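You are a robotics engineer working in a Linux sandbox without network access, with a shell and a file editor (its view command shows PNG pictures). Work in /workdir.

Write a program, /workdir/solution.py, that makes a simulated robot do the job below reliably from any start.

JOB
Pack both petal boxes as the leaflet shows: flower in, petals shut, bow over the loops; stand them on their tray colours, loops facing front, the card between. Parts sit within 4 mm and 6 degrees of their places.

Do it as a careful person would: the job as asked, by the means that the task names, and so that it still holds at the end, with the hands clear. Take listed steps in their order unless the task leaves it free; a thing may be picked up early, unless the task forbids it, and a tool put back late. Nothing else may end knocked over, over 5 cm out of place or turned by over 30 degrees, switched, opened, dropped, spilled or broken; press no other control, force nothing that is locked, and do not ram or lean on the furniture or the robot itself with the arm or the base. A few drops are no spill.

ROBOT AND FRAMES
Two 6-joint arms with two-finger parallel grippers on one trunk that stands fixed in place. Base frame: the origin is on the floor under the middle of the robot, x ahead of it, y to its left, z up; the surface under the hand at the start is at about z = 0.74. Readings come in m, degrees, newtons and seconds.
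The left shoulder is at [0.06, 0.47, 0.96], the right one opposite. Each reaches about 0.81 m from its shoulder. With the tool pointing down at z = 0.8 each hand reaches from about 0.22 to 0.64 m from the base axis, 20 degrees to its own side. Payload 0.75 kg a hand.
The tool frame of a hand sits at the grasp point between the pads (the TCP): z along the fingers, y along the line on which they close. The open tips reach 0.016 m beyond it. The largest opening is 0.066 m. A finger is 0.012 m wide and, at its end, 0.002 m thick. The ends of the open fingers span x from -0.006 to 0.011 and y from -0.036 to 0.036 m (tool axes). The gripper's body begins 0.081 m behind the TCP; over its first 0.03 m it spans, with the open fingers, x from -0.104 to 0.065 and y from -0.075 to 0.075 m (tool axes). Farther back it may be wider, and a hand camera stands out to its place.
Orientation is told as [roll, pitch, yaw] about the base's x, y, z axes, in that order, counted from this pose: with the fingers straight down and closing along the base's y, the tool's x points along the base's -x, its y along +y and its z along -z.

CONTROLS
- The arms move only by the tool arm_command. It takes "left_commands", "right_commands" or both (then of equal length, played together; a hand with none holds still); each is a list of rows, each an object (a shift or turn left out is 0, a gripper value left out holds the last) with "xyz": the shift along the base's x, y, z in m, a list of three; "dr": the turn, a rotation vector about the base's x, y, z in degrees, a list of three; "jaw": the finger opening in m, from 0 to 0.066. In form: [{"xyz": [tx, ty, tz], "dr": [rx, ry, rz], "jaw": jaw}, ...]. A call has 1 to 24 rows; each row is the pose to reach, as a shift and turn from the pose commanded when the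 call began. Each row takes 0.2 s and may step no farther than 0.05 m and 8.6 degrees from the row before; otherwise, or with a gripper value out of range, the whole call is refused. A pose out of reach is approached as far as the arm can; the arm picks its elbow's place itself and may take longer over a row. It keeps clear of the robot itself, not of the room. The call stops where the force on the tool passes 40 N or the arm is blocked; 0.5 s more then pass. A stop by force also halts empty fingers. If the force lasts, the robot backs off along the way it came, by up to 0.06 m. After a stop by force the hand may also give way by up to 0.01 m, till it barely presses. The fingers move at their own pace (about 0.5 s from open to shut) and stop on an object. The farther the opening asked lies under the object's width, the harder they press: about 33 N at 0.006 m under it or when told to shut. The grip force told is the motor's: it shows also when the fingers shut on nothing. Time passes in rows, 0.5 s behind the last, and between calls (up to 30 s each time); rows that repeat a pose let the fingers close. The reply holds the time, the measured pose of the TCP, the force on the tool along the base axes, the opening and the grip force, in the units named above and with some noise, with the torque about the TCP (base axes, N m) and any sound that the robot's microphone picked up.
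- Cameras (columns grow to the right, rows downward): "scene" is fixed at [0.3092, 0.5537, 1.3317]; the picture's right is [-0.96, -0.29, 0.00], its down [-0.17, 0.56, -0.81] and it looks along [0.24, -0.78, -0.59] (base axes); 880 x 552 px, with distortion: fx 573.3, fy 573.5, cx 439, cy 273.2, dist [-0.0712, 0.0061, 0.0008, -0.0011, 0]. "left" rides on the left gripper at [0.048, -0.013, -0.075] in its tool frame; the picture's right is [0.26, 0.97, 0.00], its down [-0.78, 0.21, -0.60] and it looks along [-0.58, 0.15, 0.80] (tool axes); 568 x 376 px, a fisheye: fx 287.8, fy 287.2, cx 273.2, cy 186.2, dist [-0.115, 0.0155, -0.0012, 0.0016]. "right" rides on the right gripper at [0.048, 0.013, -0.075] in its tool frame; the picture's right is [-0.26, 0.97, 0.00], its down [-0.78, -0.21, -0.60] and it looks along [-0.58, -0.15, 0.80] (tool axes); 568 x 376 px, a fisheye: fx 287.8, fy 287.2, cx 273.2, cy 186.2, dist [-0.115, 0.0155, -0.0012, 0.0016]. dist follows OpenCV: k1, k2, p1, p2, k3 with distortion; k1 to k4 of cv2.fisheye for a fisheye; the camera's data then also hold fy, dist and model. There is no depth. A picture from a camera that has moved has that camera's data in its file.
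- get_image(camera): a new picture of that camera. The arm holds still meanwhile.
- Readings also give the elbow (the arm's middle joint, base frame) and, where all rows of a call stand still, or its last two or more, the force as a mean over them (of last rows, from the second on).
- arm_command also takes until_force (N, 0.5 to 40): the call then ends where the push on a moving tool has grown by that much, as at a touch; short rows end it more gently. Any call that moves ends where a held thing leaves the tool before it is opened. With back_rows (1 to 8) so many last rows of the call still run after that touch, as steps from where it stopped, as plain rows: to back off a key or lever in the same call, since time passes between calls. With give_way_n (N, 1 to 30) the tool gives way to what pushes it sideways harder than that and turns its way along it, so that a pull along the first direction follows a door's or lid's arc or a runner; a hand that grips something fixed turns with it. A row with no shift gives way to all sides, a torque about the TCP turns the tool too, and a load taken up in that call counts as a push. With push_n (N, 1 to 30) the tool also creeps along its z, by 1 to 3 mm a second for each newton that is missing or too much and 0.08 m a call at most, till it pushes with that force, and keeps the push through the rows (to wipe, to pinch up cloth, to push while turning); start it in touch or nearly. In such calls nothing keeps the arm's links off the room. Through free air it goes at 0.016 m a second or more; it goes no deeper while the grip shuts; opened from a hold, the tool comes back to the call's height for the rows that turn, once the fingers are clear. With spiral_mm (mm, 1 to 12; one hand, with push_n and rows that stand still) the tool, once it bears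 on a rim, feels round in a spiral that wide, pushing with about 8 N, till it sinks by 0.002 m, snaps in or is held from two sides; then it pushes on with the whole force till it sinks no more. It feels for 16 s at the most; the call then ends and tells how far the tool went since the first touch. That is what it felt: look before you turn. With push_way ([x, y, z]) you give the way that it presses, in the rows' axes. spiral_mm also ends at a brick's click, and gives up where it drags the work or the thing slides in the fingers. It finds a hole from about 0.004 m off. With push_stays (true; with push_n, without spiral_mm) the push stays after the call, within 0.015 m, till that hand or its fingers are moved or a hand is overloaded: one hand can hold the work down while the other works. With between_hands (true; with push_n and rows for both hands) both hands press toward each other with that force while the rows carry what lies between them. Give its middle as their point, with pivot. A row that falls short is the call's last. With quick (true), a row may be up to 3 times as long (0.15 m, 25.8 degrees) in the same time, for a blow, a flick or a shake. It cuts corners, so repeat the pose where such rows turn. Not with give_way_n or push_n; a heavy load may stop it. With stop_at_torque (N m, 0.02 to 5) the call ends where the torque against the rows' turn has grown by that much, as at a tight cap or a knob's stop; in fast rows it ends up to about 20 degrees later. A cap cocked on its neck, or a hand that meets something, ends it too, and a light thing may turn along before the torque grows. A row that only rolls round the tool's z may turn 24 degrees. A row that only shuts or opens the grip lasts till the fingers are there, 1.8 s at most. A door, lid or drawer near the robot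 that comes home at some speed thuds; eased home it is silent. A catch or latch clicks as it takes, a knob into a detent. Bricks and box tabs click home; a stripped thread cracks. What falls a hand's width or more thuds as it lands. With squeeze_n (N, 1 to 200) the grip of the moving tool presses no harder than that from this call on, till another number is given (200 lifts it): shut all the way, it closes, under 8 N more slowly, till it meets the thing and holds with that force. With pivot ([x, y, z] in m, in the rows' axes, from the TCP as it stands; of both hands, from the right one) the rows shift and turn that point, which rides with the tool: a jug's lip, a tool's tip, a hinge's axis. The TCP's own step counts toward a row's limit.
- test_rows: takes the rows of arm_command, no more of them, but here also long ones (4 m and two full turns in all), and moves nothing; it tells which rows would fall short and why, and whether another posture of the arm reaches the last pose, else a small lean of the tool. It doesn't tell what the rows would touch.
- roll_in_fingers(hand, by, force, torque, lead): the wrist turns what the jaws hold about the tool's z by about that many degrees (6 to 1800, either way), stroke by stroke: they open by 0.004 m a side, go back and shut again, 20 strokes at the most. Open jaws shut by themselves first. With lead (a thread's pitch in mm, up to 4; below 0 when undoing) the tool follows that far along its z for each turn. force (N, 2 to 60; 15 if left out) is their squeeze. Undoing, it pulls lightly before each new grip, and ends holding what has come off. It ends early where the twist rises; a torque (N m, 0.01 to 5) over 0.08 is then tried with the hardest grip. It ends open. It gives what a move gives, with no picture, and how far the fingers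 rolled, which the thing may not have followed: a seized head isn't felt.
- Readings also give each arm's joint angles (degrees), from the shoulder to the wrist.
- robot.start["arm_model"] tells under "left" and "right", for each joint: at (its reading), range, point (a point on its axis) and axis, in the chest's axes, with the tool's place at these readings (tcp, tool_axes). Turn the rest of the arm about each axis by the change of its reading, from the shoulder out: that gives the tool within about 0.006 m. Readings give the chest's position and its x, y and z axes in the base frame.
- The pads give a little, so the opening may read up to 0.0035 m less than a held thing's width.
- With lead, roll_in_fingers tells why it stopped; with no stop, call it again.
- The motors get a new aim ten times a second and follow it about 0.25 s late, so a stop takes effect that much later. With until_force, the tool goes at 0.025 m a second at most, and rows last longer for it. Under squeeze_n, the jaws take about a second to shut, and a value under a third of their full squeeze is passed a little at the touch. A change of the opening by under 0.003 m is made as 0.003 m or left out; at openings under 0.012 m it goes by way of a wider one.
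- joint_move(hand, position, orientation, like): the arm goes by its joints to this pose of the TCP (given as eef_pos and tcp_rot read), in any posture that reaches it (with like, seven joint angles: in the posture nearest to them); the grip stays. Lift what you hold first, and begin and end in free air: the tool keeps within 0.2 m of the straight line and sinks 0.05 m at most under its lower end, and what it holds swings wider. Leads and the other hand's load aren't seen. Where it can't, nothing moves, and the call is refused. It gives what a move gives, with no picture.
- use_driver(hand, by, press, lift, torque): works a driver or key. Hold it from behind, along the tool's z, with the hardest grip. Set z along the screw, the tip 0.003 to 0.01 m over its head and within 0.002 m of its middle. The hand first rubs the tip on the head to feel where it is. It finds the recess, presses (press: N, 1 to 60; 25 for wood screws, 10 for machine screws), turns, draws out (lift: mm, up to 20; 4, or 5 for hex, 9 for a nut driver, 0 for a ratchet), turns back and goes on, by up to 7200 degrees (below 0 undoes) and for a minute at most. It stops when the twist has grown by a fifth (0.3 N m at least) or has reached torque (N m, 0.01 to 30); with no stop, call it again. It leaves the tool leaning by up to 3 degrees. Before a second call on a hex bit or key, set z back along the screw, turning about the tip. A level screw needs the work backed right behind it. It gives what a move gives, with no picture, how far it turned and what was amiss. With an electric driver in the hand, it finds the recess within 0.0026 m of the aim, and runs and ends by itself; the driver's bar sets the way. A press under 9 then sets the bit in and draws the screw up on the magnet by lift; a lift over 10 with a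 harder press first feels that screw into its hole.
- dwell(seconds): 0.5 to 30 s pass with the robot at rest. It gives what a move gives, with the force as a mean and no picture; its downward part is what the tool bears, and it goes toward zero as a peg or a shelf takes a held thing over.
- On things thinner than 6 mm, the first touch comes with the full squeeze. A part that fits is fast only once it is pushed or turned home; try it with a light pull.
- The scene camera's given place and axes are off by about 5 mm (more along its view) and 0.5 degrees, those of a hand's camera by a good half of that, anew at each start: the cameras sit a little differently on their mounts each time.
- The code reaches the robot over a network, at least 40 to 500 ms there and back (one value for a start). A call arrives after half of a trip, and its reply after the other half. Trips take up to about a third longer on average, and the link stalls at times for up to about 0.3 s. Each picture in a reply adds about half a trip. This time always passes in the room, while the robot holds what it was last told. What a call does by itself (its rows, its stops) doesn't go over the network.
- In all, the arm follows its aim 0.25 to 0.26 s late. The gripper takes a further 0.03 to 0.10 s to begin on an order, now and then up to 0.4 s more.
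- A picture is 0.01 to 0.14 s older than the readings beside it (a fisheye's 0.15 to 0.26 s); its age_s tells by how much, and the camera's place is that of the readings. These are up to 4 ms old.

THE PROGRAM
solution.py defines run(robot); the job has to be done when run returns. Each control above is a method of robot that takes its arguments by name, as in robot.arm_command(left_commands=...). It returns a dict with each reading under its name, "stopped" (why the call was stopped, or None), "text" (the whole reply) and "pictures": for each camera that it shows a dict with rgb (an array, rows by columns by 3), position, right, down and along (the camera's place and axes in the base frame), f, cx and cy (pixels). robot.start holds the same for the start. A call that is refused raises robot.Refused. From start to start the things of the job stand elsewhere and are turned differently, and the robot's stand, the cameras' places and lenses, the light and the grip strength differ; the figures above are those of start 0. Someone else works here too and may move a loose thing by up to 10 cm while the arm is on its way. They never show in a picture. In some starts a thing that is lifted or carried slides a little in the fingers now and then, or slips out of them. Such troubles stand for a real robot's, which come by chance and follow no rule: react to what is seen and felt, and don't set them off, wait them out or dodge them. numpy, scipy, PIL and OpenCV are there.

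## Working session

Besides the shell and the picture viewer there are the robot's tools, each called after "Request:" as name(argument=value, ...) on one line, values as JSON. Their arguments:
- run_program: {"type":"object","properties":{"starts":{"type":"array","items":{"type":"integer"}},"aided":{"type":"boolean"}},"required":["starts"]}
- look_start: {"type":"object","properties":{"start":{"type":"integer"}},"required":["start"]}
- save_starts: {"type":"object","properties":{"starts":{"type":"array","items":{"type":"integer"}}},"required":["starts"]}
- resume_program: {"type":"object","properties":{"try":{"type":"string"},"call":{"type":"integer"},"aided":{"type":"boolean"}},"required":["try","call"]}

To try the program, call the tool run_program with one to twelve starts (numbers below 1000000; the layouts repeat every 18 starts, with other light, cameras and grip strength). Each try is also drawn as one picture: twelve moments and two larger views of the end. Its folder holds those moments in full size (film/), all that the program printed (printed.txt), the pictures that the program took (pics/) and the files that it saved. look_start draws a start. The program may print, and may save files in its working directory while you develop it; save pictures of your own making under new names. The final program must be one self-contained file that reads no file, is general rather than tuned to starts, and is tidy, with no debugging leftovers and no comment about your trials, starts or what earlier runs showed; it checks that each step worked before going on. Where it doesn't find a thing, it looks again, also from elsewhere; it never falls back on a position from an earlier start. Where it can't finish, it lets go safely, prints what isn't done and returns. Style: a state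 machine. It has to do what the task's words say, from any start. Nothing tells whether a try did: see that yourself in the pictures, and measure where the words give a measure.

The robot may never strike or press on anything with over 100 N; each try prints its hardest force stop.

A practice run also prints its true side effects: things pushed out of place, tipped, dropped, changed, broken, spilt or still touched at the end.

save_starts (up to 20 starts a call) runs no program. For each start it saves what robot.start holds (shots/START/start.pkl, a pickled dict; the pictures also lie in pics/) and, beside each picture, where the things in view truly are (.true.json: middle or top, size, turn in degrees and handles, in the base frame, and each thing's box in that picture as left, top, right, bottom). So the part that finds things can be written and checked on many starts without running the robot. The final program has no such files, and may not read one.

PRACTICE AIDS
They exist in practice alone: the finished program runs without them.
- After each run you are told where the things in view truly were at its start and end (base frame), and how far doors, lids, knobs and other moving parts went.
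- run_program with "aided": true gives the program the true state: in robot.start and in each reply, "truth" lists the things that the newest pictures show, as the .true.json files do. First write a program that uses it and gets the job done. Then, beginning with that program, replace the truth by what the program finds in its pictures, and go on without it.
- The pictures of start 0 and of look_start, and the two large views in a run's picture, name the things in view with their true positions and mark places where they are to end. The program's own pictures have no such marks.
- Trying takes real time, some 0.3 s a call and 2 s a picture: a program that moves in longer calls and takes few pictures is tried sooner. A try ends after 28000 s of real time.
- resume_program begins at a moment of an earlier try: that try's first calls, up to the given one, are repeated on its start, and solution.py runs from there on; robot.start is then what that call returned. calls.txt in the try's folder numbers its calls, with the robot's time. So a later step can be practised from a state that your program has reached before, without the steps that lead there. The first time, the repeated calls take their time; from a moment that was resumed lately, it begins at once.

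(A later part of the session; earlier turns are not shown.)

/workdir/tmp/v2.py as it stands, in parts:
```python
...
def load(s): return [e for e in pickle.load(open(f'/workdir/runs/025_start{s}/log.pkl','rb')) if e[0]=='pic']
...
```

```bash
cd /workdir && cat src/d_job.py
```

```text
# ---------------------------------------------------------------- the job

FLOWER_OF = {"green": "rose", "pink": "peony"}
BENCH = np.array([0.33, 0.0, TABLE])     # here both hands can point straight down into the tray
RESTING = 0.016                          # height of an open box's floor as it rests on a pocket's rim
ABOVE, PINCH, BOW_SEAT = 0.105, 0.022, 0.058     # heights over a box's floor: fingers to look and to pinch, the bow


def from_rectangle(points, where, half):
    """The level distances of points from a rectangle in a frame."""
    return np.linalg.norm(np.maximum(np.abs((points - where[0]) @ where[1])[:, :2] - half, 0), axis=1)


def side_profile(angle):
    """Distances from the box's middle, and heights, along a side petal."""
    origin, axes = petal_frame(0, angle)
    return (origin + SIDE_EDGE @ axes.T).T[::2]


def petal_tips(box):
    return [side_profile(angle)[0, -1] for angle in box[[7, 9]]]


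def pocket_under(box):
    """The middle of the floor of the pocket against whose walls a box's petals lean."""
    out = (POCKET_RIM - POCKET_FLOOR) * np.sin(np.radians(box[6:]))
    return np.r_[box[:2], TABLE + POCKET_FLOOR] + Rz(box[3]) @ np.r_[out[:2] - out[2:], 0] / 2


def nearest(goals, to):
    return min(goals, key=lambda goal: np.abs(goal[1][1] - to[1]).sum())[1]


class Packer(Hands):
    """The steps of the job; each checks its own outcome and raises Trouble where it is amiss."""

    def __init__(self, robot):
        super().__init__(robot)
        self.robot = robot
        self.tray_fetched = False
        self.bows = {}

    # ------------------------------------------------------------ looking

    def missing(self, names=THINGS):
        return [name for name in names if self.eyes.sightings[name] < 2]

    def take_in(self, view):
        for name in THINGS:
            if name in self.eyes.loose:
                self.eyes.sight(view, name)
        if self.eyes.sightings["card"] and "card" in self.eyes.loose:
            card = self.world["card"]
            self.holder = np.r_[card[:2], TABLE], Rz(card[3])

    def wake(self):
        start = self.robot.start["pictures"]
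        for hand in SIDE:
            self.eyes.find_mount(self.eyes.view(hand, start[hand]))
        self.take_in(self.eyes.view("scene", start["scene"]))
        for hand in SIDE:
            self.arms.jump(hand, postures(hand, *raised(self.rest_pose(hand), 0.025))[0])

    def survey(self):
        self.take_in(self.eyes.view("scene"))
        for hand, side in SIDE.items():
            for x, y, yaw, tilt in ((0.26, 0.12, 15, 0), (0.38, 0.15, 60, 15), (0.5, 0.28, -15, 0), (0.52, 0.36, 105, 0)):
                self.travel(hand, at_tip([x, -y * side, TABLE + 0.26], pointing(yaw * side, tilt)))
                self.take_in(self.eyes.view(hand))
        if self.missing(("green box", "pink box", "tray", "card")):
            raise Trouble("not found: " + ", ".join(self.missing()))

    # ------------------------------------------------------------ making room

    def bench(self):
        """The tray's frame while it is worked on."""
        return BENCH, Rz(90 * np.sign(wrap(self.world["tray"][3])))

    def lane(self, start, end):
        """Frames along which the tray slides clear of the card's holder."""
        holder = placed(HOLDER, *self.holder)[1]
        lanes = []
        for corner in ((start[0] + end[0]) / 2, np.r_[start[0][0], end[0][1:]], np.r_[end[0][0], start[0][1:]]):
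            middle = corner, turn(turn_of(end[1] @ start[1].T) / 2) @ start[1]
            frames = [start] + between(start, middle, 0.012, 2) + between(middle, end, 0.012, 2)
            lanes.append((min(0.015, *(from_rectangle(holder, where, (0.1325, 0.041)).min() for where in frames)), frames))
        return max(lanes, key=lambda lane: lane[0])[1]

    def room_left(self, points):
        """How far points stay from the places that the tray and the open boxes on it need."""
        lane = [] if self.tray_fetched else self.lane(frame(self.world["tray"]), self.bench())[::2]
        return np.min([from_rectangle(points, self.bench(), half) for half in ((0.19, 0.04), (0.14, 0.075))]
                      + [from_rectangle(points, where, (0.1325, 0.041)) for where in lane], 0)

    def pocket(self, colour, z=0.0):
        p, R = frame(self.world["tray"])
        return p + R @ [POCKET_AT[colour], 0, z]

    def side_of(self, colour):
        """1 where this colour's pocket lies to the left on the bench, -1 to the right."""
        return np.sign(self.bench()[1][1, 0] * POCKET_AT[colour])

    def bow_of(self, colour):
        spare = [name for name in BOWS if name not in self.bows.values()]
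        return self.bows.get(colour) or max(spare, key=lambda name: self.world[name][1] * self.side_of(colour))

    def free_spots(self, name, toward, in_lane=False):
        """Goals on the table for a thing, the cheaper the nearer to a point."""
        kind, now = kind_of(name), self.world[name]
        others = cKDTree(self.obstacles(name)[:, :2])
        own = self.points(name, lying(name)[0])[::7]
        middles = np.array([[x, y, TABLE] for x in np.arange(0.25, 0.56, 0.025) for y in np.arange(-0.425, 0.43, 0.025)])
        away = np.linalg.norm(middles[:, :2] - toward, axis=1)
        goals = []
        for yaw in range(0, 180, 45 if kind == "box" else 180):
            outlines = (middles[:, None] + own @ Rz(yaw).T) * [1, 1, 0]
            apart = others.query(outlines[..., :2])[0].min(1)
            free = (apart > 0.018) & (np.abs(outlines[..., 1]).max(1) < 0.465) & (outlines[..., 0].min(1) > STAND_FRONT + 0.008)
            if in_lane:
                free &= away < np.linalg.norm(now[:2] - toward) - 0.05
            else:
                free &= self.room_left(outlines.reshape(-1, 3)).reshape(len(middles), -1).min(1) > 0.024
            costs = 12 * away + 60 * np.maximum(0, 0.045 - apart)
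            turns = (yaw, yaw + 180) if kind == "box" else now[3] + np.arange(0, 360, 45)
            goals += [(cost, (middle, Rz(a))) for cost, middle in zip(costs[free], middles[free]) for a in turns]
        return goals

    def set_aside(self, name, goals):
        transfer = self.reach_for(name, goals)
        self.close_on(name, transfer)
        self.carry(transfer.goal)
        self.go(transfer.hand, raised(self.pose_for(transfer.goal), 0.001), step=0.01)
        self.let_go([0.005, 0.005, 0.0003, 4, 0.2, 0.2, 4])
        self.lay_flat(name)
        if not self.look(transfer.hand, name):
            self.eyes.sightings[name] = 0
            raise Trouble(f"the {name} is not where it was put")

    def lay_flat(self, name):
        """Believe a thing to lie on the table, about where it is thought to be."""
        values, spread = lying(name)
        values[[0, 1, 3]], spread[:2] = self.world[name][[0, 1, 3]], 0.006
        self.world.put(name, values, spread * np.r_[1, 1, 1, 0.5, 1, 1, [2] * (len(values) - 6)])
        self.eyes.loose.add(name)

    def ways_to_clear(self, blocking, bays):
        """Moves that make way, as (thing, goals, the most it may cost), the most useful first."""
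        boxes = [name for name in blocking if kind_of(name) == "box"]
        small = [name for name in bays if kind_of(name) != "box" and self.eyes.sightings[name]]
        for name in boxes:
            yield name, self.free_spots(name, bays[name]), 6
        for box in boxes:
            for name in small:
                if np.linalg.norm(self.world[name][:2] - bays[box]) < 0.11:
                    yield name, [goal for goal in self.free_spots(name, bays[box] * 1.3)
                                 if np.linalg.norm(goal[1][0][:2] - bays[box]) > 0.135], 12
            yield box, self.free_spots(box, bays[box], in_lane=True), 12
        for name in blocking:
            yield name, self.free_spots(name, bays[name]), np.inf

    def bay(self, colour):
        """About where things wait for the arm that packs this box."""
        return np.array([0.3, 0.3 * self.side_of(colour)])

    def clear(self):
        """Move the things that lie in the tray's way."""
        for _ in range(14):
            bays = {name: self.bay(colour) for colour, flower in FLOWER_OF.items()
                    for name in (colour + " box", flower, self.bow_of(colour)) if name in self.eyes.loose}
            blocking = [name for name in THINGS if name in bays and self.eyes.sightings[name]
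                        and self.room_left(self.points(name)).min() < 0.012]
            if not blocking:
                break
            for name, goals, limit in self.ways_to_clear(blocking, bays):
                transfer = self.plan(name, goals)
                if transfer and transfer.cost < limit:
                    self.set_aside(name, goals)
                    break
            else:
                break
        if blocking:
            raise Trouble("cannot clear away: " + ", ".join(blocking))
        if self.missing():
            raise Trouble("not found: " + ", ".join(self.missing()))

    def fetch_tray(self):
        """Open the fingers into the corners of a pocket and slide the tray to the bench."""
        transfer = self.reach_for("tray", [(0, self.bench())])
        hand, start = transfer.hand, frame(self.world["tray"])
        self.close_on("tray", transfer)
        self.go(hand, *[self.pose_for(where) for where in self.lane(start, transfer.goal)], free=False)
        self.let_go([0.005, 0.005, 0.0003, 3, 0.2, 0.2])
        self.lay_flat("tray")
        if not self.look(hand, "tray"):
            self.eyes.sightings["tray"] = 0
            raise Trouble("the tray is not where it was slid")
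        p, R = frame(self.world["tray"])
        if np.linalg.norm(p - BENCH) > 0.02 or abs(turn_of(R @ transfer.goal[1].T)[2]) > 8:
            raise Trouble("the tray did not come along")
        self.tray_fetched = True

    # ------------------------------------------------------------ the flowers

    def within_reach(self, name, goals, colour):
        """Hand a thing over by way of the table where no arm takes it to its goal with ease."""
        transfer = self.plan(name, goals, colour + " box")
        if name in self.eyes.loose and (transfer is None or transfer.cost > 7):
            self.set_aside(name, self.free_spots(name, self.bay(colour)))

    def set_out(self, colour):
        """Rest the open box on its pocket, with the loops along the tray."""
        name = colour + " box"

        def goals():
            return [(0, (self.pocket(colour, RESTING), Rz(self.world["tray"][3] + a))) for a in (0, 180)]
        self.within_reach(name, goals(), colour)
        for _ in range(4):
            transfer = self.reach_for(name, goals())
            hand = transfer.hand
            self.close_on(name, transfer)
            self.carry(transfer.goal)
            self.check_held("tray")
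            place = self.pose_for(nearest(goals(), transfer.goal))
            self.hover(hand, raised(place, 0.03))
            self.go(hand, raised(place, 0.002), step=0.008)
            self.let_go([0.003, 0.003, 0.0007, 3, 2, 2, 9])
            if name not in self.look(hand, name, "tray"):
                raise Trouble(f"the {name} is not on its pocket")
            box = self.world[name]
            if (np.linalg.norm((box[:3] - self.pocket(colour))[:2]) < 0.0035 and np.hypot(*box[4:6]) < 5
                    and abs(wrap(box[3] - self.world["tray"][3], 180)) < 4):
                return
        raise Trouble(f"the {name} does not sit square on its pocket")

    def flower(self, colour):
        """Stand the flower in the middle of the box."""
        name, box = FLOWER_OF[colour], colour + " box"

        def goals():
            return [(0, (self.world[box][:3] + UP * 0.001, Rz(self.world[name][3] + a))) for a in range(0, 360, 30)]
        self.within_reach(name, goals(), colour)
        for _ in range(4):
            transfer = self.reach_for(name, goals(), box)
            hand = transfer.hand
            self.close_on(name, transfer)
            self.carry(transfer.goal)
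            self.check_held(box)
            place = self.pose_for((self.world[box][:3] + UP * 0.001, transfer.goal[1]))
            self.hover(hand, raised(place, 0.01))
            self.go(hand, place, step=0.005)
            self.let_go([0.003, 0.003, 0.001, 0.1, 0.1, 0.1])
            if len(self.look(hand, box, name)) < 2:
                raise Trouble(f"the {name} does not show in its box")
            if np.linalg.norm(self.world[name][:2] - self.world[box][:2]) < 0.0025:
                return self.packed.add(name)
        raise Trouble(f"the {name} does not stand in the middle of its box")

    # ------------------------------------------------------------ the petals

    def hand_of(self, colour):
        return "left" if self.side_of(colour) > 0 else "right"

    def faces_front(self, colour):
        return abs(wrap(self.world[colour + " box"][3] - self.world["tray"][3], 180)) > 45

    def twist_of(self, colour):
        """How far a box is from square with its pocket."""
        return wrap(self.world[colour + " box"][3] - self.world["tray"][3], 90)

    def tool_over(self, colour, twist=None):
        """Tool axes that close on a box's side petals and leave room for the other hand."""
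        yaw = self.world[colour + " box"][3] + (0 if twist is None else twist - self.twist_of(colour))
        wish = 0 if self.faces_front(colour) else 90 * self.side_of(colour)
        return pointing(wish + wrap(yaw - wish, 180), 0)

    def see_box(self, hand, colour):
        name = colour + " box"
        self.world.loosen(name, [0.001, 0.001, 0.0003, 1.5, 0, 0, 4, 4, 4, 4])
        if not self.look(hand, name):
            raise Trouble(f"the {name} does not show on the tray")

    def over_box(self, colour, alone=True):
        """Bring its hand over a box and look at it from there."""
        name, hand = colour + " box", self.hand_of(colour)
        for _ in range(3):
            place = self.world[name][:3]
            self.travel(hand, at_tip(place + UP * ABOVE, self.tool_over(colour)), alone=alone)
            self.see_box(hand, colour)
            if np.linalg.norm(self.world[name][:3] - place) < 0.008:
                return hand
        raise Trouble(f"the {name} does not stay in place")

    def sink(self, colour):
        """Press the box down into its pocket, whose rim raises the petals."""
        name, height = colour + " box", FLOWERS[FLOWER_OF[colour]][0][..., 2].max()
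        hand = self.over_box(colour)
        for deeper in (0.001, 0.003, 0.005):
            box = self.world[name]
            R, floor = self.tool_over(colour) @ Ry(3), np.r_[box[:2], TABLE + POCKET_FLOOR]
            self.arms.jaw(hand, 0)
            self.go(hand, at_tip(box[:3] + UP * (height + 0.008), R), step=0.012)
            self.go(hand, *[at_tip(floor + UP * (height - deeper), R)] * 2, step=0.002, free=False)
            self.go(hand, at_tip(floor + UP * ABOVE, R), (*at_tip(floor + UP * ABOVE, R), OPEN), step=0.012)
            self.expect(name, (floor + UP * 0.002, Rz(box[3])), [0.002, 0.002, 0.0015, 2, 1.5, 1.5, 7], [17] * 4)
            self.see_box(hand, colour)
            if sum(petal_tips(self.world[name])) < OPEN - 0.006:
                return
        raise Trouble(f"the {name}'s petals stay too wide for the fingers")

    def pinch(self, *colours):
        """Slide the fingers down the outside of the boxes' side petals and press these shut."""
        radii, heights = side_profile(9)
        paths, goals = {}, {}
        for colour in colours:
            box, hand, R = self.world[colour + " box"], self.hand_of(colour), self.tool_over(colour)
            tips, floor = petal_tips(box), pocket_under(box)
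            between_tips = box[:3] + Rz(box[3]) @ [0, (tips[0] - tips[1]) / 2, 0]
            paths[hand] = [at_tip(between_tips + UP * z, R) for z in (0.09, 0.078, 0.066, 0.066, 0.052)] + [
                (*at_tip(floor + UP * z, R), np.clip(2 * np.interp(z, heights, radii) + 0.003, 0.055, OPEN))
                for z in np.arange(0.052, PINCH, -0.004)]
            goals[hand] = at_tip(floor + UP * PINCH, R)
            self.expect(colour + " box", (floor, Rz(box[3])), [0.001] * 3 + [1] * 4, [0] * 4)
        self.together(paths, free=False, squeeze_n=5)
        self.together({hand: [goal, goal] for hand, goal in goals.items()})
        self.arms.settle(goals)
        self.arms.jaws(goals, 0, squeeze_n=6)
        for hand in goals:
            if not 0.049 < self.arms[hand].width < 0.058:
                raise Trouble(f"the {hand} hand's grip on its box is {self.arms[hand].width * 1000:.0f} mm wide")

    def over_floor(self, colour, z, twist):
        return at_tip(self.world[colour + " box"][:3] + UP * z, self.tool_over(colour, twist))

    def release(self, twists, petals):
        """Open the fingers round boxes that are twisted by so much in their pockets, rise and look."""
        self.arms.jaws([self.hand_of(colour) for colour in twists], OPEN, 2)
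        self.together({self.hand_of(colour): [self.over_floor(colour, z, twist) for z in np.linspace(PINCH, ABOVE, 7)]
                       for colour, twist in twists.items()}, squeeze_n=200)
        for colour, twist in twists.items():
            box = self.world[colour + " box"]
            self.expect(colour + " box", (box[:3], Rz(box[3] + twist - self.twist_of(colour))), [0.002, 0.002, 0.0003, 1.5, 0.2, 0.2, 1], petals)
        for colour in twists:
            self.see_box(self.hand_of(colour), colour)

    def wedge(self, way):
        """Twist both pinched boxes, against each other, until their pockets' walls keep the petals shut."""
        ways = {colour: way * self.side_of(colour) for colour in POCKET_AT}
        self.together({self.hand_of(colour): [self.over_floor(colour, PINCH, way * twist) for twist in (0, 4, 8, 10, 10)]
                       for colour, way in ways.items()}, free=False)
        self.release({colour: 4 * way for colour, way in ways.items()}, [1, 5, 1, 5])
        green, pink = (pocket_under(self.world[colour + " box"]) for colour in POCKET_AT)
        self.expect("tray", (np.r_[(green + pink)[:2] / 2, TABLE], Rz(heading(pink - green))), [0.002, 0.002, 0.0003, 1, 0.2, 0.2])

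    def is_shut(self, colour):
        box = self.world[colour + " box"]
        return box[[6, 8]].max() < 3 and box[[7, 9]].max() < 6.3

    def both_over(self):
        for colour in sorted(POCKET_AT, key=lambda colour: abs(self.arms[self.hand_of(colour)].pose[0][1])):
            self.over_box(colour, alone=False)

    def shut(self):
        """Press the side petals shut, then the loop petals."""
        for way in (1, -1, 1, -1, 1):
            self.both_over()
            self.pinch(*POCKET_AT)
            self.wedge(way)
            if all(map(self.is_shut, POCKET_AT)):
                return
        raise Trouble("the petals do not stay shut")

    # ------------------------------------------------------------ bows, places and card

    def seat_of_bow(self, colour, yaw=0):
        box = self.world[colour + " box"]
        return box[:3] + UP * BOW_SEAT, Rz(box[3] + yaw)

    def bow(self, colour):
        """Slide a bow down over both loops."""
        name, box = self.bow_of(colour), colour + " box"

        def goals():
            return [(0, self.seat_of_bow(colour, a)) for a in (0, 180)]
        self.within_reach(name, goals(), colour)
        transfer = self.reach_for(name, goals(), box)
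        hand = transfer.hand
        self.close_on(name, transfer)
        self.carry(transfer.goal)
        p, R = self.arms[hand].pose
        self.go(hand, (p - 0.03 * R[:, 0] * [1, 1, 0], R))
        if not self.check_held(box):
            raise Trouble(f"the {box} does not show under its bow")
        place = self.pose_for(nearest(goals(), transfer.goal))
        self.go(hand, raised(place, 0.04))
        self.hover(hand, raised(place, 0.033))
        self.go(hand, *[raised(place, -0.002)] * 2, step=0.004, free=False)
        if self.arms[hand].pose[0][2] > place[0][2] + 0.005:
            self.go(hand, raised(place, 0.04))
            raise Trouble(f"the bow does not slide over the {box}'s loops")
        self.let_go([0.002, 0.002, 0.002, 3, 3, 3])
        if len(self.look(hand, box, name)) < 2 or np.linalg.norm(self.world[name][:3] - self.seat_of_bow(colour)[0]) > 0.004:
            raise Trouble(f"the bow does not sit on the {box}")
        self.packed.add(name)
        self.bows[colour] = name

    def stand(self, colour):
        """Lift the box out of its pocket and stand it there with the loops facing front."""
        name, hand = colour + " box", self.over_box(colour)
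        self.pinch(colour)
        self.hold(hand, name)
        floor, yaw = self.world[name][:3], self.world[name][3] - self.twist_of(colour)
        turned = yaw - 90 * self.side_of(colour)
        self.go(hand, *[self.pose_for((floor + UP * z, Rz(a))) for z, a in ((0, yaw), (0.021, yaw), (0.021, yaw), (0.021, turned))],
                step=0.007)
        self.check_held()
        self.hover(hand, self.pose_for((floor + UP * 0.017, Rz(turned))))
        self.go(hand, *[self.pose_for((floor - UP * 0.001, Rz(turned)))] * 2, step=0.003, free=False)
        if self.held_frame()[0][2] > floor[2] + 0.004:
            raise Trouble(f"the {name} does not go into its pocket")
        self.holding = None
        self.expect(name, (floor, Rz(turned)), [0.001] * 3 + [1] * 4)
        self.release({colour: 0}, [0, 15, 0, 15])

    def card(self):
        """Stand the card in the tray's slot, with the same face to the front."""
        def goal():
            tray, yaw = self.world["tray"], self.world["card"][3]
            return tray[:3] + UP * POCKET_FLOOR, Rz(yaw + wrap(tray[3] - yaw, 180))
        transfer = self.reach_for("card", [(0, goal())])
        hand = transfer.hand
        self.close_on("card", transfer)
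        self.carry(transfer.goal)
        p, R = raised(self.pose_for(transfer.goal), 0.035)
        self.go(hand, raised(self.pose_for(transfer.goal), 0.035), (p - R[:, 1] * HAND_CAMERA[hand][0][1], R))
        if not self.check_held("tray"):
            raise Trouble("the slot does not show under the card")
        place = self.pose_for(goal())
        self.go(hand, raised(place, 0.022))
        self.hover(hand, raised(place, 0.016))
        self.go(hand, place, place, step=0.002, free=False)
        if self.arms[hand].pose[0][2] > place[0][2] + 0.005:
            raise Trouble("the card does not go into its slot")
        self.let_go([0.002, 0.002, 0.002, 2, 3, 3])
        self.expect("card", goal(), [0.002, 0.002, 0.002, 2, 3, 3], [TRAY_TOP - POCKET_FLOOR])
        if not self.look(hand, "card") or np.linalg.norm(self.world["card"][:3] - goal()[0]) > 0.004:
            raise Trouble("the card does not stand in its slot")
```

```bash
cd /workdir && cat dev/x.py && cat tmp/pre.py && cat dev/e39.py && cat mk.sh && cat tmp/ed.py
```

```text
# ---- development harness
import pickle,traceback,time,sys
np.set_printoptions(precision=2,suppress=True,linewidth=200)
LOG=[]; TRUTH={}; MISS=[]
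TN={'green box':'green favour box','pink box':'pink favour box','tray':'wooden favour tray','rose':'yellow wax rose','peony':'purple wax peony','card':'greeting card'}
def _truth(r):
    bows=[t for t in r.get('truth',[]) or [] if t['name']=='ribbon bow']
    for t in r.get('truth',[]) or []:
        if t['name']!='ribbon bow': TRUTH[t['name']]=t
    if len(bows)==2: TRUTH['bow0'],TRUTH['bow1']=bows
    elif bows:
        t=bows[0]; ks=[k for k in TRUTH if k.startswith('bow')]; d=[np.linalg.norm(np.array(TRUTH[k]['centre'])-t['centre']) for k in ks]
        TRUTH[ks[int(np.argmin(d))] if len(ks)==2 or (d and min(d)<0.01) else 'bow%d'%len(ks)]=t
class Spy:
    def __init__(s,robot):
        s.r=robot; s.start=robot.start; s.Refused=robot.Refused; s.last=robot.start; s.n=0; _truth(robot.start); s.p=None
        LOG.append(('start',{k:v for k,v in robot.start.items() if k!='text'}))
    def __getattr__(s,name):
        f=getattr(s.r,name)
        def call(**kw):
            r=f(**kw); s.n+=1; _truth(r)
            if name=='get_image':
                pic=dict(r['pictures'][kw['camera']]); pic['rgb']=cv2.imencode('.jpg',pic['rgb'],[1,97,cv2.IMWRITE_JPEG_SAMPLING_FACTOR,cv2.IMWRITE_JPEG_SAMPLING_FACTOR_444])[1]
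                w=s.p.world; LOG.append(('pic',kw['camera'],'c%d %s'%(s.n,sys._getframe(2).f_code.co_name),pic,{k:v for k,v in s.last.items() if k not in('pictures','text','truth')},dict(TRUTH),(dict(w.at),w.x.copy(),w.P.copy(),dict(s.p.eyes.sightings),set(s.p.eyes.loose),s.p.holding)))
            elif 'left_eef_pos' in r:
                s.last=r; LOG.append(('move',{k:v for k,v in r.items() if k not in('pictures','text')},name,kw,s.n))
                extra={k:v for k,v in r.items() if k not in s.start and 'allow a turn' not in k and 'mean force' not in k and k not in('truth','stopped')}
                if extra or r['stopped']: note('  call',s.n,'stopped',r['stopped'],extra)
            return r
        return call
def note(*a): print(*a,file=open('notes.txt','a'))
def tru(n,near=None):
    ts=[t for k,t in TRUTH.items() if k==TN.get(n) or n.endswith('bow') and k.startswith('bow')]
    return None if not ts else ts[0] if near is None else min(ts,key=lambda t:np.linalg.norm(near[:2]-t['centre'][:2]))
def petals(col):
    x=TRUTH[col+' favour box']; out=[None]*4
    for n in ('left','right','front loop','back loop'):
        t=TRUTH.get(f'{col} box {n} petal')
        if t: out[int(round((heading(np.subtract(t['pivot'],x['centre']))-x['yaw'])/90))%4]=t['now']
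    return out
def tinfo(n,v):
    t=tru(n,v)
    if t is None: return ''
    return 'true %s yaw %.1f tilt %.1f %s'%(np.round(np.multiply(t['centre'],1e3)).astype(int),t['yaw'],t.get('tilt',0),petals(n.split()[0]) if 'box' in n else '')
def watch(p):
    spy=p.robot; spy.p=p; acc=p.eyes.accept; fit=p.world.fit
    def fit2(view,name,start,reaches):
        f=fit(view,name,start,reaches); v=f.x[p.world.at[name]]
        if sys._getframe(2).f_code.co_name!='take_in' and sys._getframe(3).f_code.co_name!='take_in':
            note(f'  c{spy.n} {view.camera[0]} {name}: fit {f.fitting*100:.0f} sight {f.in_sight*100:.0f} sur {f.surprise:.0f}',np.round(np.r_[v[:3]*1e3,v[3:]],1),tinfo(name,v))
        return f
    p.world.fit=fit2
    play=p.arms.play
    def play2(plans,free=True,**o):
        r=play(plans,free,**o)
        for h,pl in plans.items(): MISS.append((spy.n,h,free,len(pl),tip_of(p.arms[h].pose)-tip_of(forward(h,pl[-1][0])),p.arms[h].q+p.arms[h].offset-pl[-1][0]))
        return r
    p.arms.play=play2
def dump(p,tag):
    d={k:v for k,v in p.__dict__.items() if k not in('robot','arms','eyes','world','last_view')}
    pickle.dump((d,p.world.at,p.world.x,p.world.P,p.eyes.sightings,p.eyes.loose,p.eyes.wood,{h:(a.command,a.learnt) for h,a in p.arms.arm.items()},dict(TRUTH),p.robot.n),open('s%d.pkl'%p.robot.n,'wb'))
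    note('== call',p.robot.n,'t %.0f'%p.robot.last['time_s'],tag)
def undump(p,fn):
    d,p.world.at,p.world.x,p.world.P,p.eyes.sightings,p.eyes.loose,p.eyes.wood,A,T,p.robot.n=pickle.load(open(fn,'rb')); p.__dict__.update(d)
    TRUTH.update(T)
    for h in A: p.arms[h].command,p.arms[h].learnt=A[h]; p.arms[h].offset=p.world.offset(h)
def run(robot):
    p=Packer(Spy(robot)); watch(p)
    try: main(p)
    except Exception: note(traceback.format_exc()); print(traceback.format_exc()[-400:])
    finally: pickle.dump(LOG,open('log.pkl','wb')); pickle.dump(MISS,open('miss.pkl','wb'))
def peek(p,tag,cam='scene'):
    if cam: p.eyes.view(cam)
    t=TRUTH['wooden favour tray']
    note(tag,'t %.0f'%p.robot.last['time_s'],'tray',t['centre'][:2],t['yaw'],*[(c[0],TRUTH[c+' favour box']['yaw'],petals(c)) for c in ('green','pink')])
import sys,pickle,time,glob; sys.path.insert(0,'/workdir/dev')
for _f in sorted(glob.glob('/workdir/src/*.py')): exec(compile(open(_f).read(),_f,'exec'))
np.set_printoptions(precision=2,suppress=True,linewidth=200)
from sheet import sheet,rundir
TN={'green box':'green favour box','pink box':'pink favour box','tray':'wooden favour tray','rose':'yellow wax rose','peony':'purple wax peony','card':'greeting card'}
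def tru(T,n,near):
    ts=[t for k,t in T.items() if k==TN.get(n) or n.endswith('bow') and k.startswith('bow')]
    return min(ts,key=lambda t:np.linalg.norm(near[:2]-t['centre'][:2])) if ts else None
def terr(T,n,v):
    t=tru(T,n,v)
    if t is None: return '?'
    e=(v[:2]-t['centre'][:2])*1e3
    return '%.0f,%.0f'%tuple(e)+('' if n in FLOWERS else '/%.0f'%wrap(v[3]-t['yaw'],180))
class FakeRobot:
    def __init__(s,start): s.start=start
def crop(v,n,val,pose,size=240,pad=1.35):
    shapes=looks_of(n,val,pose[0]); uv=np.vstack([v.lens.project(s[1],pose) for s in shapes.values()]); c=(uv.min(0)+uv.max(0))/2; r=max(np.ptp(uv,axis=0).max()/2*pad,8); k=size/2/r
    M=np.array([[k,0,size/2-k*c[0]],[0,k,size/2-k*c[1]]]); im=cv2.warpAffine(np.ascontiguousarray(v.rgb[...,::-1]).astype(np.uint8),M,(size,size),flags=cv2.INTER_CUBIC)
    for s in shapes.values():
        m=cv2.warpAffine(v.draw(s[0],pose,4),np.array([[k/4,0,M[0,2]-k*.375],[0,k/4,M[1,2]-k*.375]]),(size,size))>127
        cv2.drawContours(im,cv2.findContours(m.astype(np.uint8),cv2.RETR_LIST,cv2.CHAIN_APPROX_NONE)[0],-1,(0,0,255),1)
    return im
def pics(run):
    L=pickle.load(open(rundir(run)+'/log.pkl','rb')); out=[]
    for e in L:
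        if e[0]=='pic':
            if e[3]['rgb'].ndim<3: e[3]['rgb']=cv2.imdecode(e[3]['rgb'],1)
            out.append(e)
    return L,out
_LENS={}
def state(L,e):
    """a Packer as it was when picture e was taken, and the view"""
    st=dict(L[0][1]); p=Packer(FakeRobot(st)); p.arms.take(e[4]); at,x,P,si,lo,ho=e[6]
    p.world.at,p.world.x,p.world.P,p.eyes.sightings,p.eyes.loose,p.holding=dict(at),x.copy(),P.copy(),dict(si),set(lo),ho
    p.eyes.lenses=_LENS.setdefault(id(L),{})
    for h in SIDE: p.arms[h].offset=p.world.offset(h)
    return p,p.eyes.view(e[1],e[3])
PAL=np.array([(90,140,190),(150,230,150),(200,170,250),(40,110,20),(110,30,200),(160,30,110),(0,220,230),(0,200,0),(220,220,220)],np.uint8)
def classes(v): k=PAL[v.kind]; k[v.dark]=0; return k
def bgr(v): return np.ascontiguousarray(v.rgb[...,::-1]).astype(np.uint8)
def main(p):
    undump(p,'/workdir/runs/037_start9/s338.pkl'); p.both_over()
    A=p.arms; C=list(POCKET_AT); H={c:p.hand_of(c) for c in C}
    p.pinch(*C); A.jaws(SIDE,OPEN,2)
    W={H[c]:np.sign(p.twist_of(c)) for c in C}; roll={h:-SIDE[h]*W[h] for h in SIDE}
    A.nudge(4,{h:[.3,.6,.6,.5,.45,.45] for h in SIDE}); A.nudge(4,{h:[-.15,-.3,-.3] for h in SIDE})
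    q0={h:A[h].q.copy() for h in SIDE}; y0={h:A[h].pose[0].copy() for h in SIDE}
    for k in range(9):
        A.jaws(SIDE,0,squeeze_n=6); ya={h:A[h].pose[0]-y0[h] for h in SIDE}; w=[A[h].width for h in SIDE]
        A.nudge(5,{h:[roll[h]*t for t in (2,4,4)] for h in SIDE}); yb={h:A[h].pose[0]-y0[h] for h in SIDE}
        if k in(0,4): p.eyes.view('left'); p.eyes.view('right')
        A.jaws(SIDE,OPEN,2)
        p.eyes.view('left'); p.eyes.view('right')
        peek(p,'%d'%k,None); note('     w',w,*[(h[0],ya[h]*1e3,yb[h]*1e3,(A[h].pose[0]-y0[h])*1e3,A[h].q-q0[h]) for h in SIDE])
        A.nudge(5,{h:[roll[h]*t for t in (-4,-4)] for h in SIDE})
        A.nudge(4,{h:[-.08,-.08] for h in SIDE})
    dump(p,'end')
#!/bin/bash
# ./mk.sh dev/eN.py -> experiment ; ./mk.sh -> final
cd /workdir
if [ -n "$1" ]; then cat src/*.py dev/x.py "$@" > solution.py; else cat src/*.py > solution.py; fi
python3 -c "import ast;ast.parse(open('solution.py').read())"
class Ed:
    def __init__(s,fn): s.fn='/workdir/src/'+fn; s.s=open(s.fn).read()
    def __call__(s,a,b):
        assert s.s.count(a)==1,(s.s.count(a),a)
        s.s=s.s.replace(a,b); open(s.fn,'w').write(s.s)
    def between(s,a,b,new):
        i=s.s.index(a); j=s.s.index(b,i+1) if b else len(s.s)
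        s.s=s.s[:i]+new+s.s[j:]; open(s.fn,'w').write(s.s)
```

```bash
cd /workdir && ls runs | tr '\n' ' ' && ls runs/010*/pics | head -30 && python3 -c "
import json,glob
f=sorted(glob.glob('shots/0/pics/*scene.true.json'))[0]
d=json.load(open(f))
for t in (d if isinstance(d,list) else d.get('things',d)): print(t)
" | cut -c1-420 | head -30
```

```text
002_start0 003_start0 004_start0 005_start0 006_start0 007_start0 008_start0 009_start0 010_start4 011_start0 012_start0 013_start0 014_start0 014_start5 014_start7 015_start9 016_start9 017_start9 018_start9 019_start9 020_start9 021_start9 022_start9 023_start9 024_start9 025_start10 025_start11 025_start16 025_start6 026_start11 026_start15 026_start9 027_start9 028_start9 029_start9 030_start9 031_start9 032_start9 033_start9 034_start9 035_start9 036_start9 037_start9 038_start9 039_start9 000_left.json
000_left.png
000_right.json
000_right.png
000_scene.json
000_scene.png
004_left.json
004_left.png
010_left.json
010_left.png
016_left.json
016_left.png
022_right.json
022_right.png
028_right.json
028_right.png
034_right.json
034_right.png
039_right.json
039_right.png
047_left.json
047_left.png
049_left.json
049_left.png
051_left.json
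051_left.png
054_left.json
054_left.png
{'name': 'wooden favour tray', 'centre': [0.557, -0.152, 0.749], 'size': [0.265, 0.082, 0.018], 'yaw': -61.0, 'tilt': 0, 'foot_top_z': [0.74, 0.758], 'box': [383, 244, 461, 354]}
{'name': 'green favour box', 'centre': [0.342, 0.002, 0.74], 'size': [0.056, 0.056, 0.001], 'yaw': -27.0, 'tilt': 0, 'foot_top_z': [0.74, 0.741], 'box': [502, 371, 559, 415]}
{'name': 'yellow wax rose', 'centre': [0.522, 0.126, 0.755], 'size': [0.038, 0.037, 0.03], 'yaw': 118.0, 'tilt': 0, 'foot_top_z': [0.74, 0.77], 'box': [359, 409, 389, 437]}
{'name': 'ribbon bow', 'centre': [0.312, 0.101, 0.746], 'size': [0.055, 0.042, 0.013], 'yaw': 142.0, 'tilt': 0, 'foot_top_z': [0.74, 0.753], 'box': [518, 432, 565, 472]}
{'name': 'pink favour box', 'centre': [0.367, -0.254, 0.74], 'size': [0.056, 0.056, 0.001], 'yaw': -5.0, 'tilt': 0, 'foot_top_z': [0.74, 0.741], 'box': [521, 272, 560, 296]}
{'name': 'purple wax peony', 'centre': [0.341, -0.43, 0.75], 'size': [0.038, 0.037, 0.02], 'yaw': 173.0, 'tilt': 0, 'foot_top_z': [0.74, 0.76], 'box': [563, 224, 578, 238]}
{'name': 'ribbon bow', 'centre': [0.454, -0.451, 0.746], 'size': [0.055, 0.042, 0.013], 'yaw': 91.0, 'tilt': 0, 'foot_top_z': [0.74, 0.753], 'box': [502, 208, 523, 225]}
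{'name': 'greeting card', 'centre': [0.631, -0.399, 0.773], 'size': [0.07, 0.001, 0.05], 'yaw': -58.0, 'tilt': 0, 'foot_top_z': [0.748, 0.798], 'box': [418, 185, 428, 218]}
{'name': 'green box left petal', 'centre': [0.365, 0.047, 0.752], 'handles': [[0.374, 0.063, 0.764]], 'moves': 'turns', 'axis': [-0.89, 0.46, 0.0], 'pivot': [0.355, 0.027, 0.741], 'now': 72.0, 'shut_open': [0.0, 70.0], 'box': [490, 392, 533, 418]}
{'name': 'green box front loop petal', 'centre': [0.292, 0.028, 0.757], 'handles': [[0.281, 0.033, 0.763]], 'moves': 'turns', 'axis': [-0.46, -0.89, 0.0], 'pivot': [0.317, 0.015, 0.741], 'now': 72.0, 'shut_open': [0.0, 70.0], 'box': [534, 392, 600, 419]}
{'name': 'green box back loop petal', 'centre': [0.393, -0.024, 0.757], 'handles': [[0.404, -0.03, 0.763]], 'moves': 'turns', 'axis': [0.46, 0.89, 0.0], 'pivot': [0.367, -0.011, 0.741], 'now': 72.0, 'shut_open': [0.0, 70.0], 'box': [476, 329, 526, 392]}
{'name': 'green box right petal', 'centre': [0.319, -0.043, 0.752], 'handles': [[0.311, -0.059, 0.764]], 'moves': 'turns', 'axis': [0.89, -0.46, 0.0], 'pivot': [0.33, -0.023, 0.741], 'now': 72.0, 'shut_open': [0.0, 70.0], 'box': [527, 347, 570, 391]}
{'name': 'pink box right petal', 'centre': [0.363, -0.304, 0.752], 'handles': [[0.361, -0.322, 0.764]], 'moves': 'turns', 'axis': [1.0, -0.09, 0.0], 'pivot': [0.365, -0.282, 0.741], 'now': 72.0, 'shut_open': [0.0, 70.0], 'box': [535, 251, 562, 277]}
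{'name': 'pink box back loop petal', 'centre': [0.424, -0.259, 0.757], 'handles': [[0.436, -0.26, 0.763]], 'moves': 'turns', 'axis': [0.09, 1.0, 0.0], 'pivot': [0.395, -0.257, 0.741], 'now': 72.0, 'shut_open': [0.0, 70.0], 'box': [489, 244, 527, 287]}
{'name': 'pink box front loop petal', 'centre': [0.311, -0.249, 0.757], 'handles': [[0.299, -0.248, 0.763]], 'moves': 'turns', 'axis': [-0.09, -1.0, 0.0], 'pivot': [0.339, -0.251, 0.741], 'now': 72.0, 'shut_open': [0.0, 70.0], 'box': [553, 267, 603, 295]}
{'name': 'pink box left petal', 'centre': [0.372, -0.204, 0.752], 'handles': [[0.373, -0.186, 0.764]], 'moves': 'turns', 'axis': [-1.0, 0.09, 0.0], 'pivot': [0.37, -0.226, 0.741], 'now': 72.0, 'shut_open': [0.0, 70.0], 'box': [520, 287, 552, 298]}
```

```bash
cd /workdir && python3 dev/sheet.py 10 "[1,2,3,4,5,6]" 3 1.0 && ls start0/pics
```

```text
11
000_left.json
000_left.png
000_right.json
000_right.png
000_scene.json
000_scene.png
```

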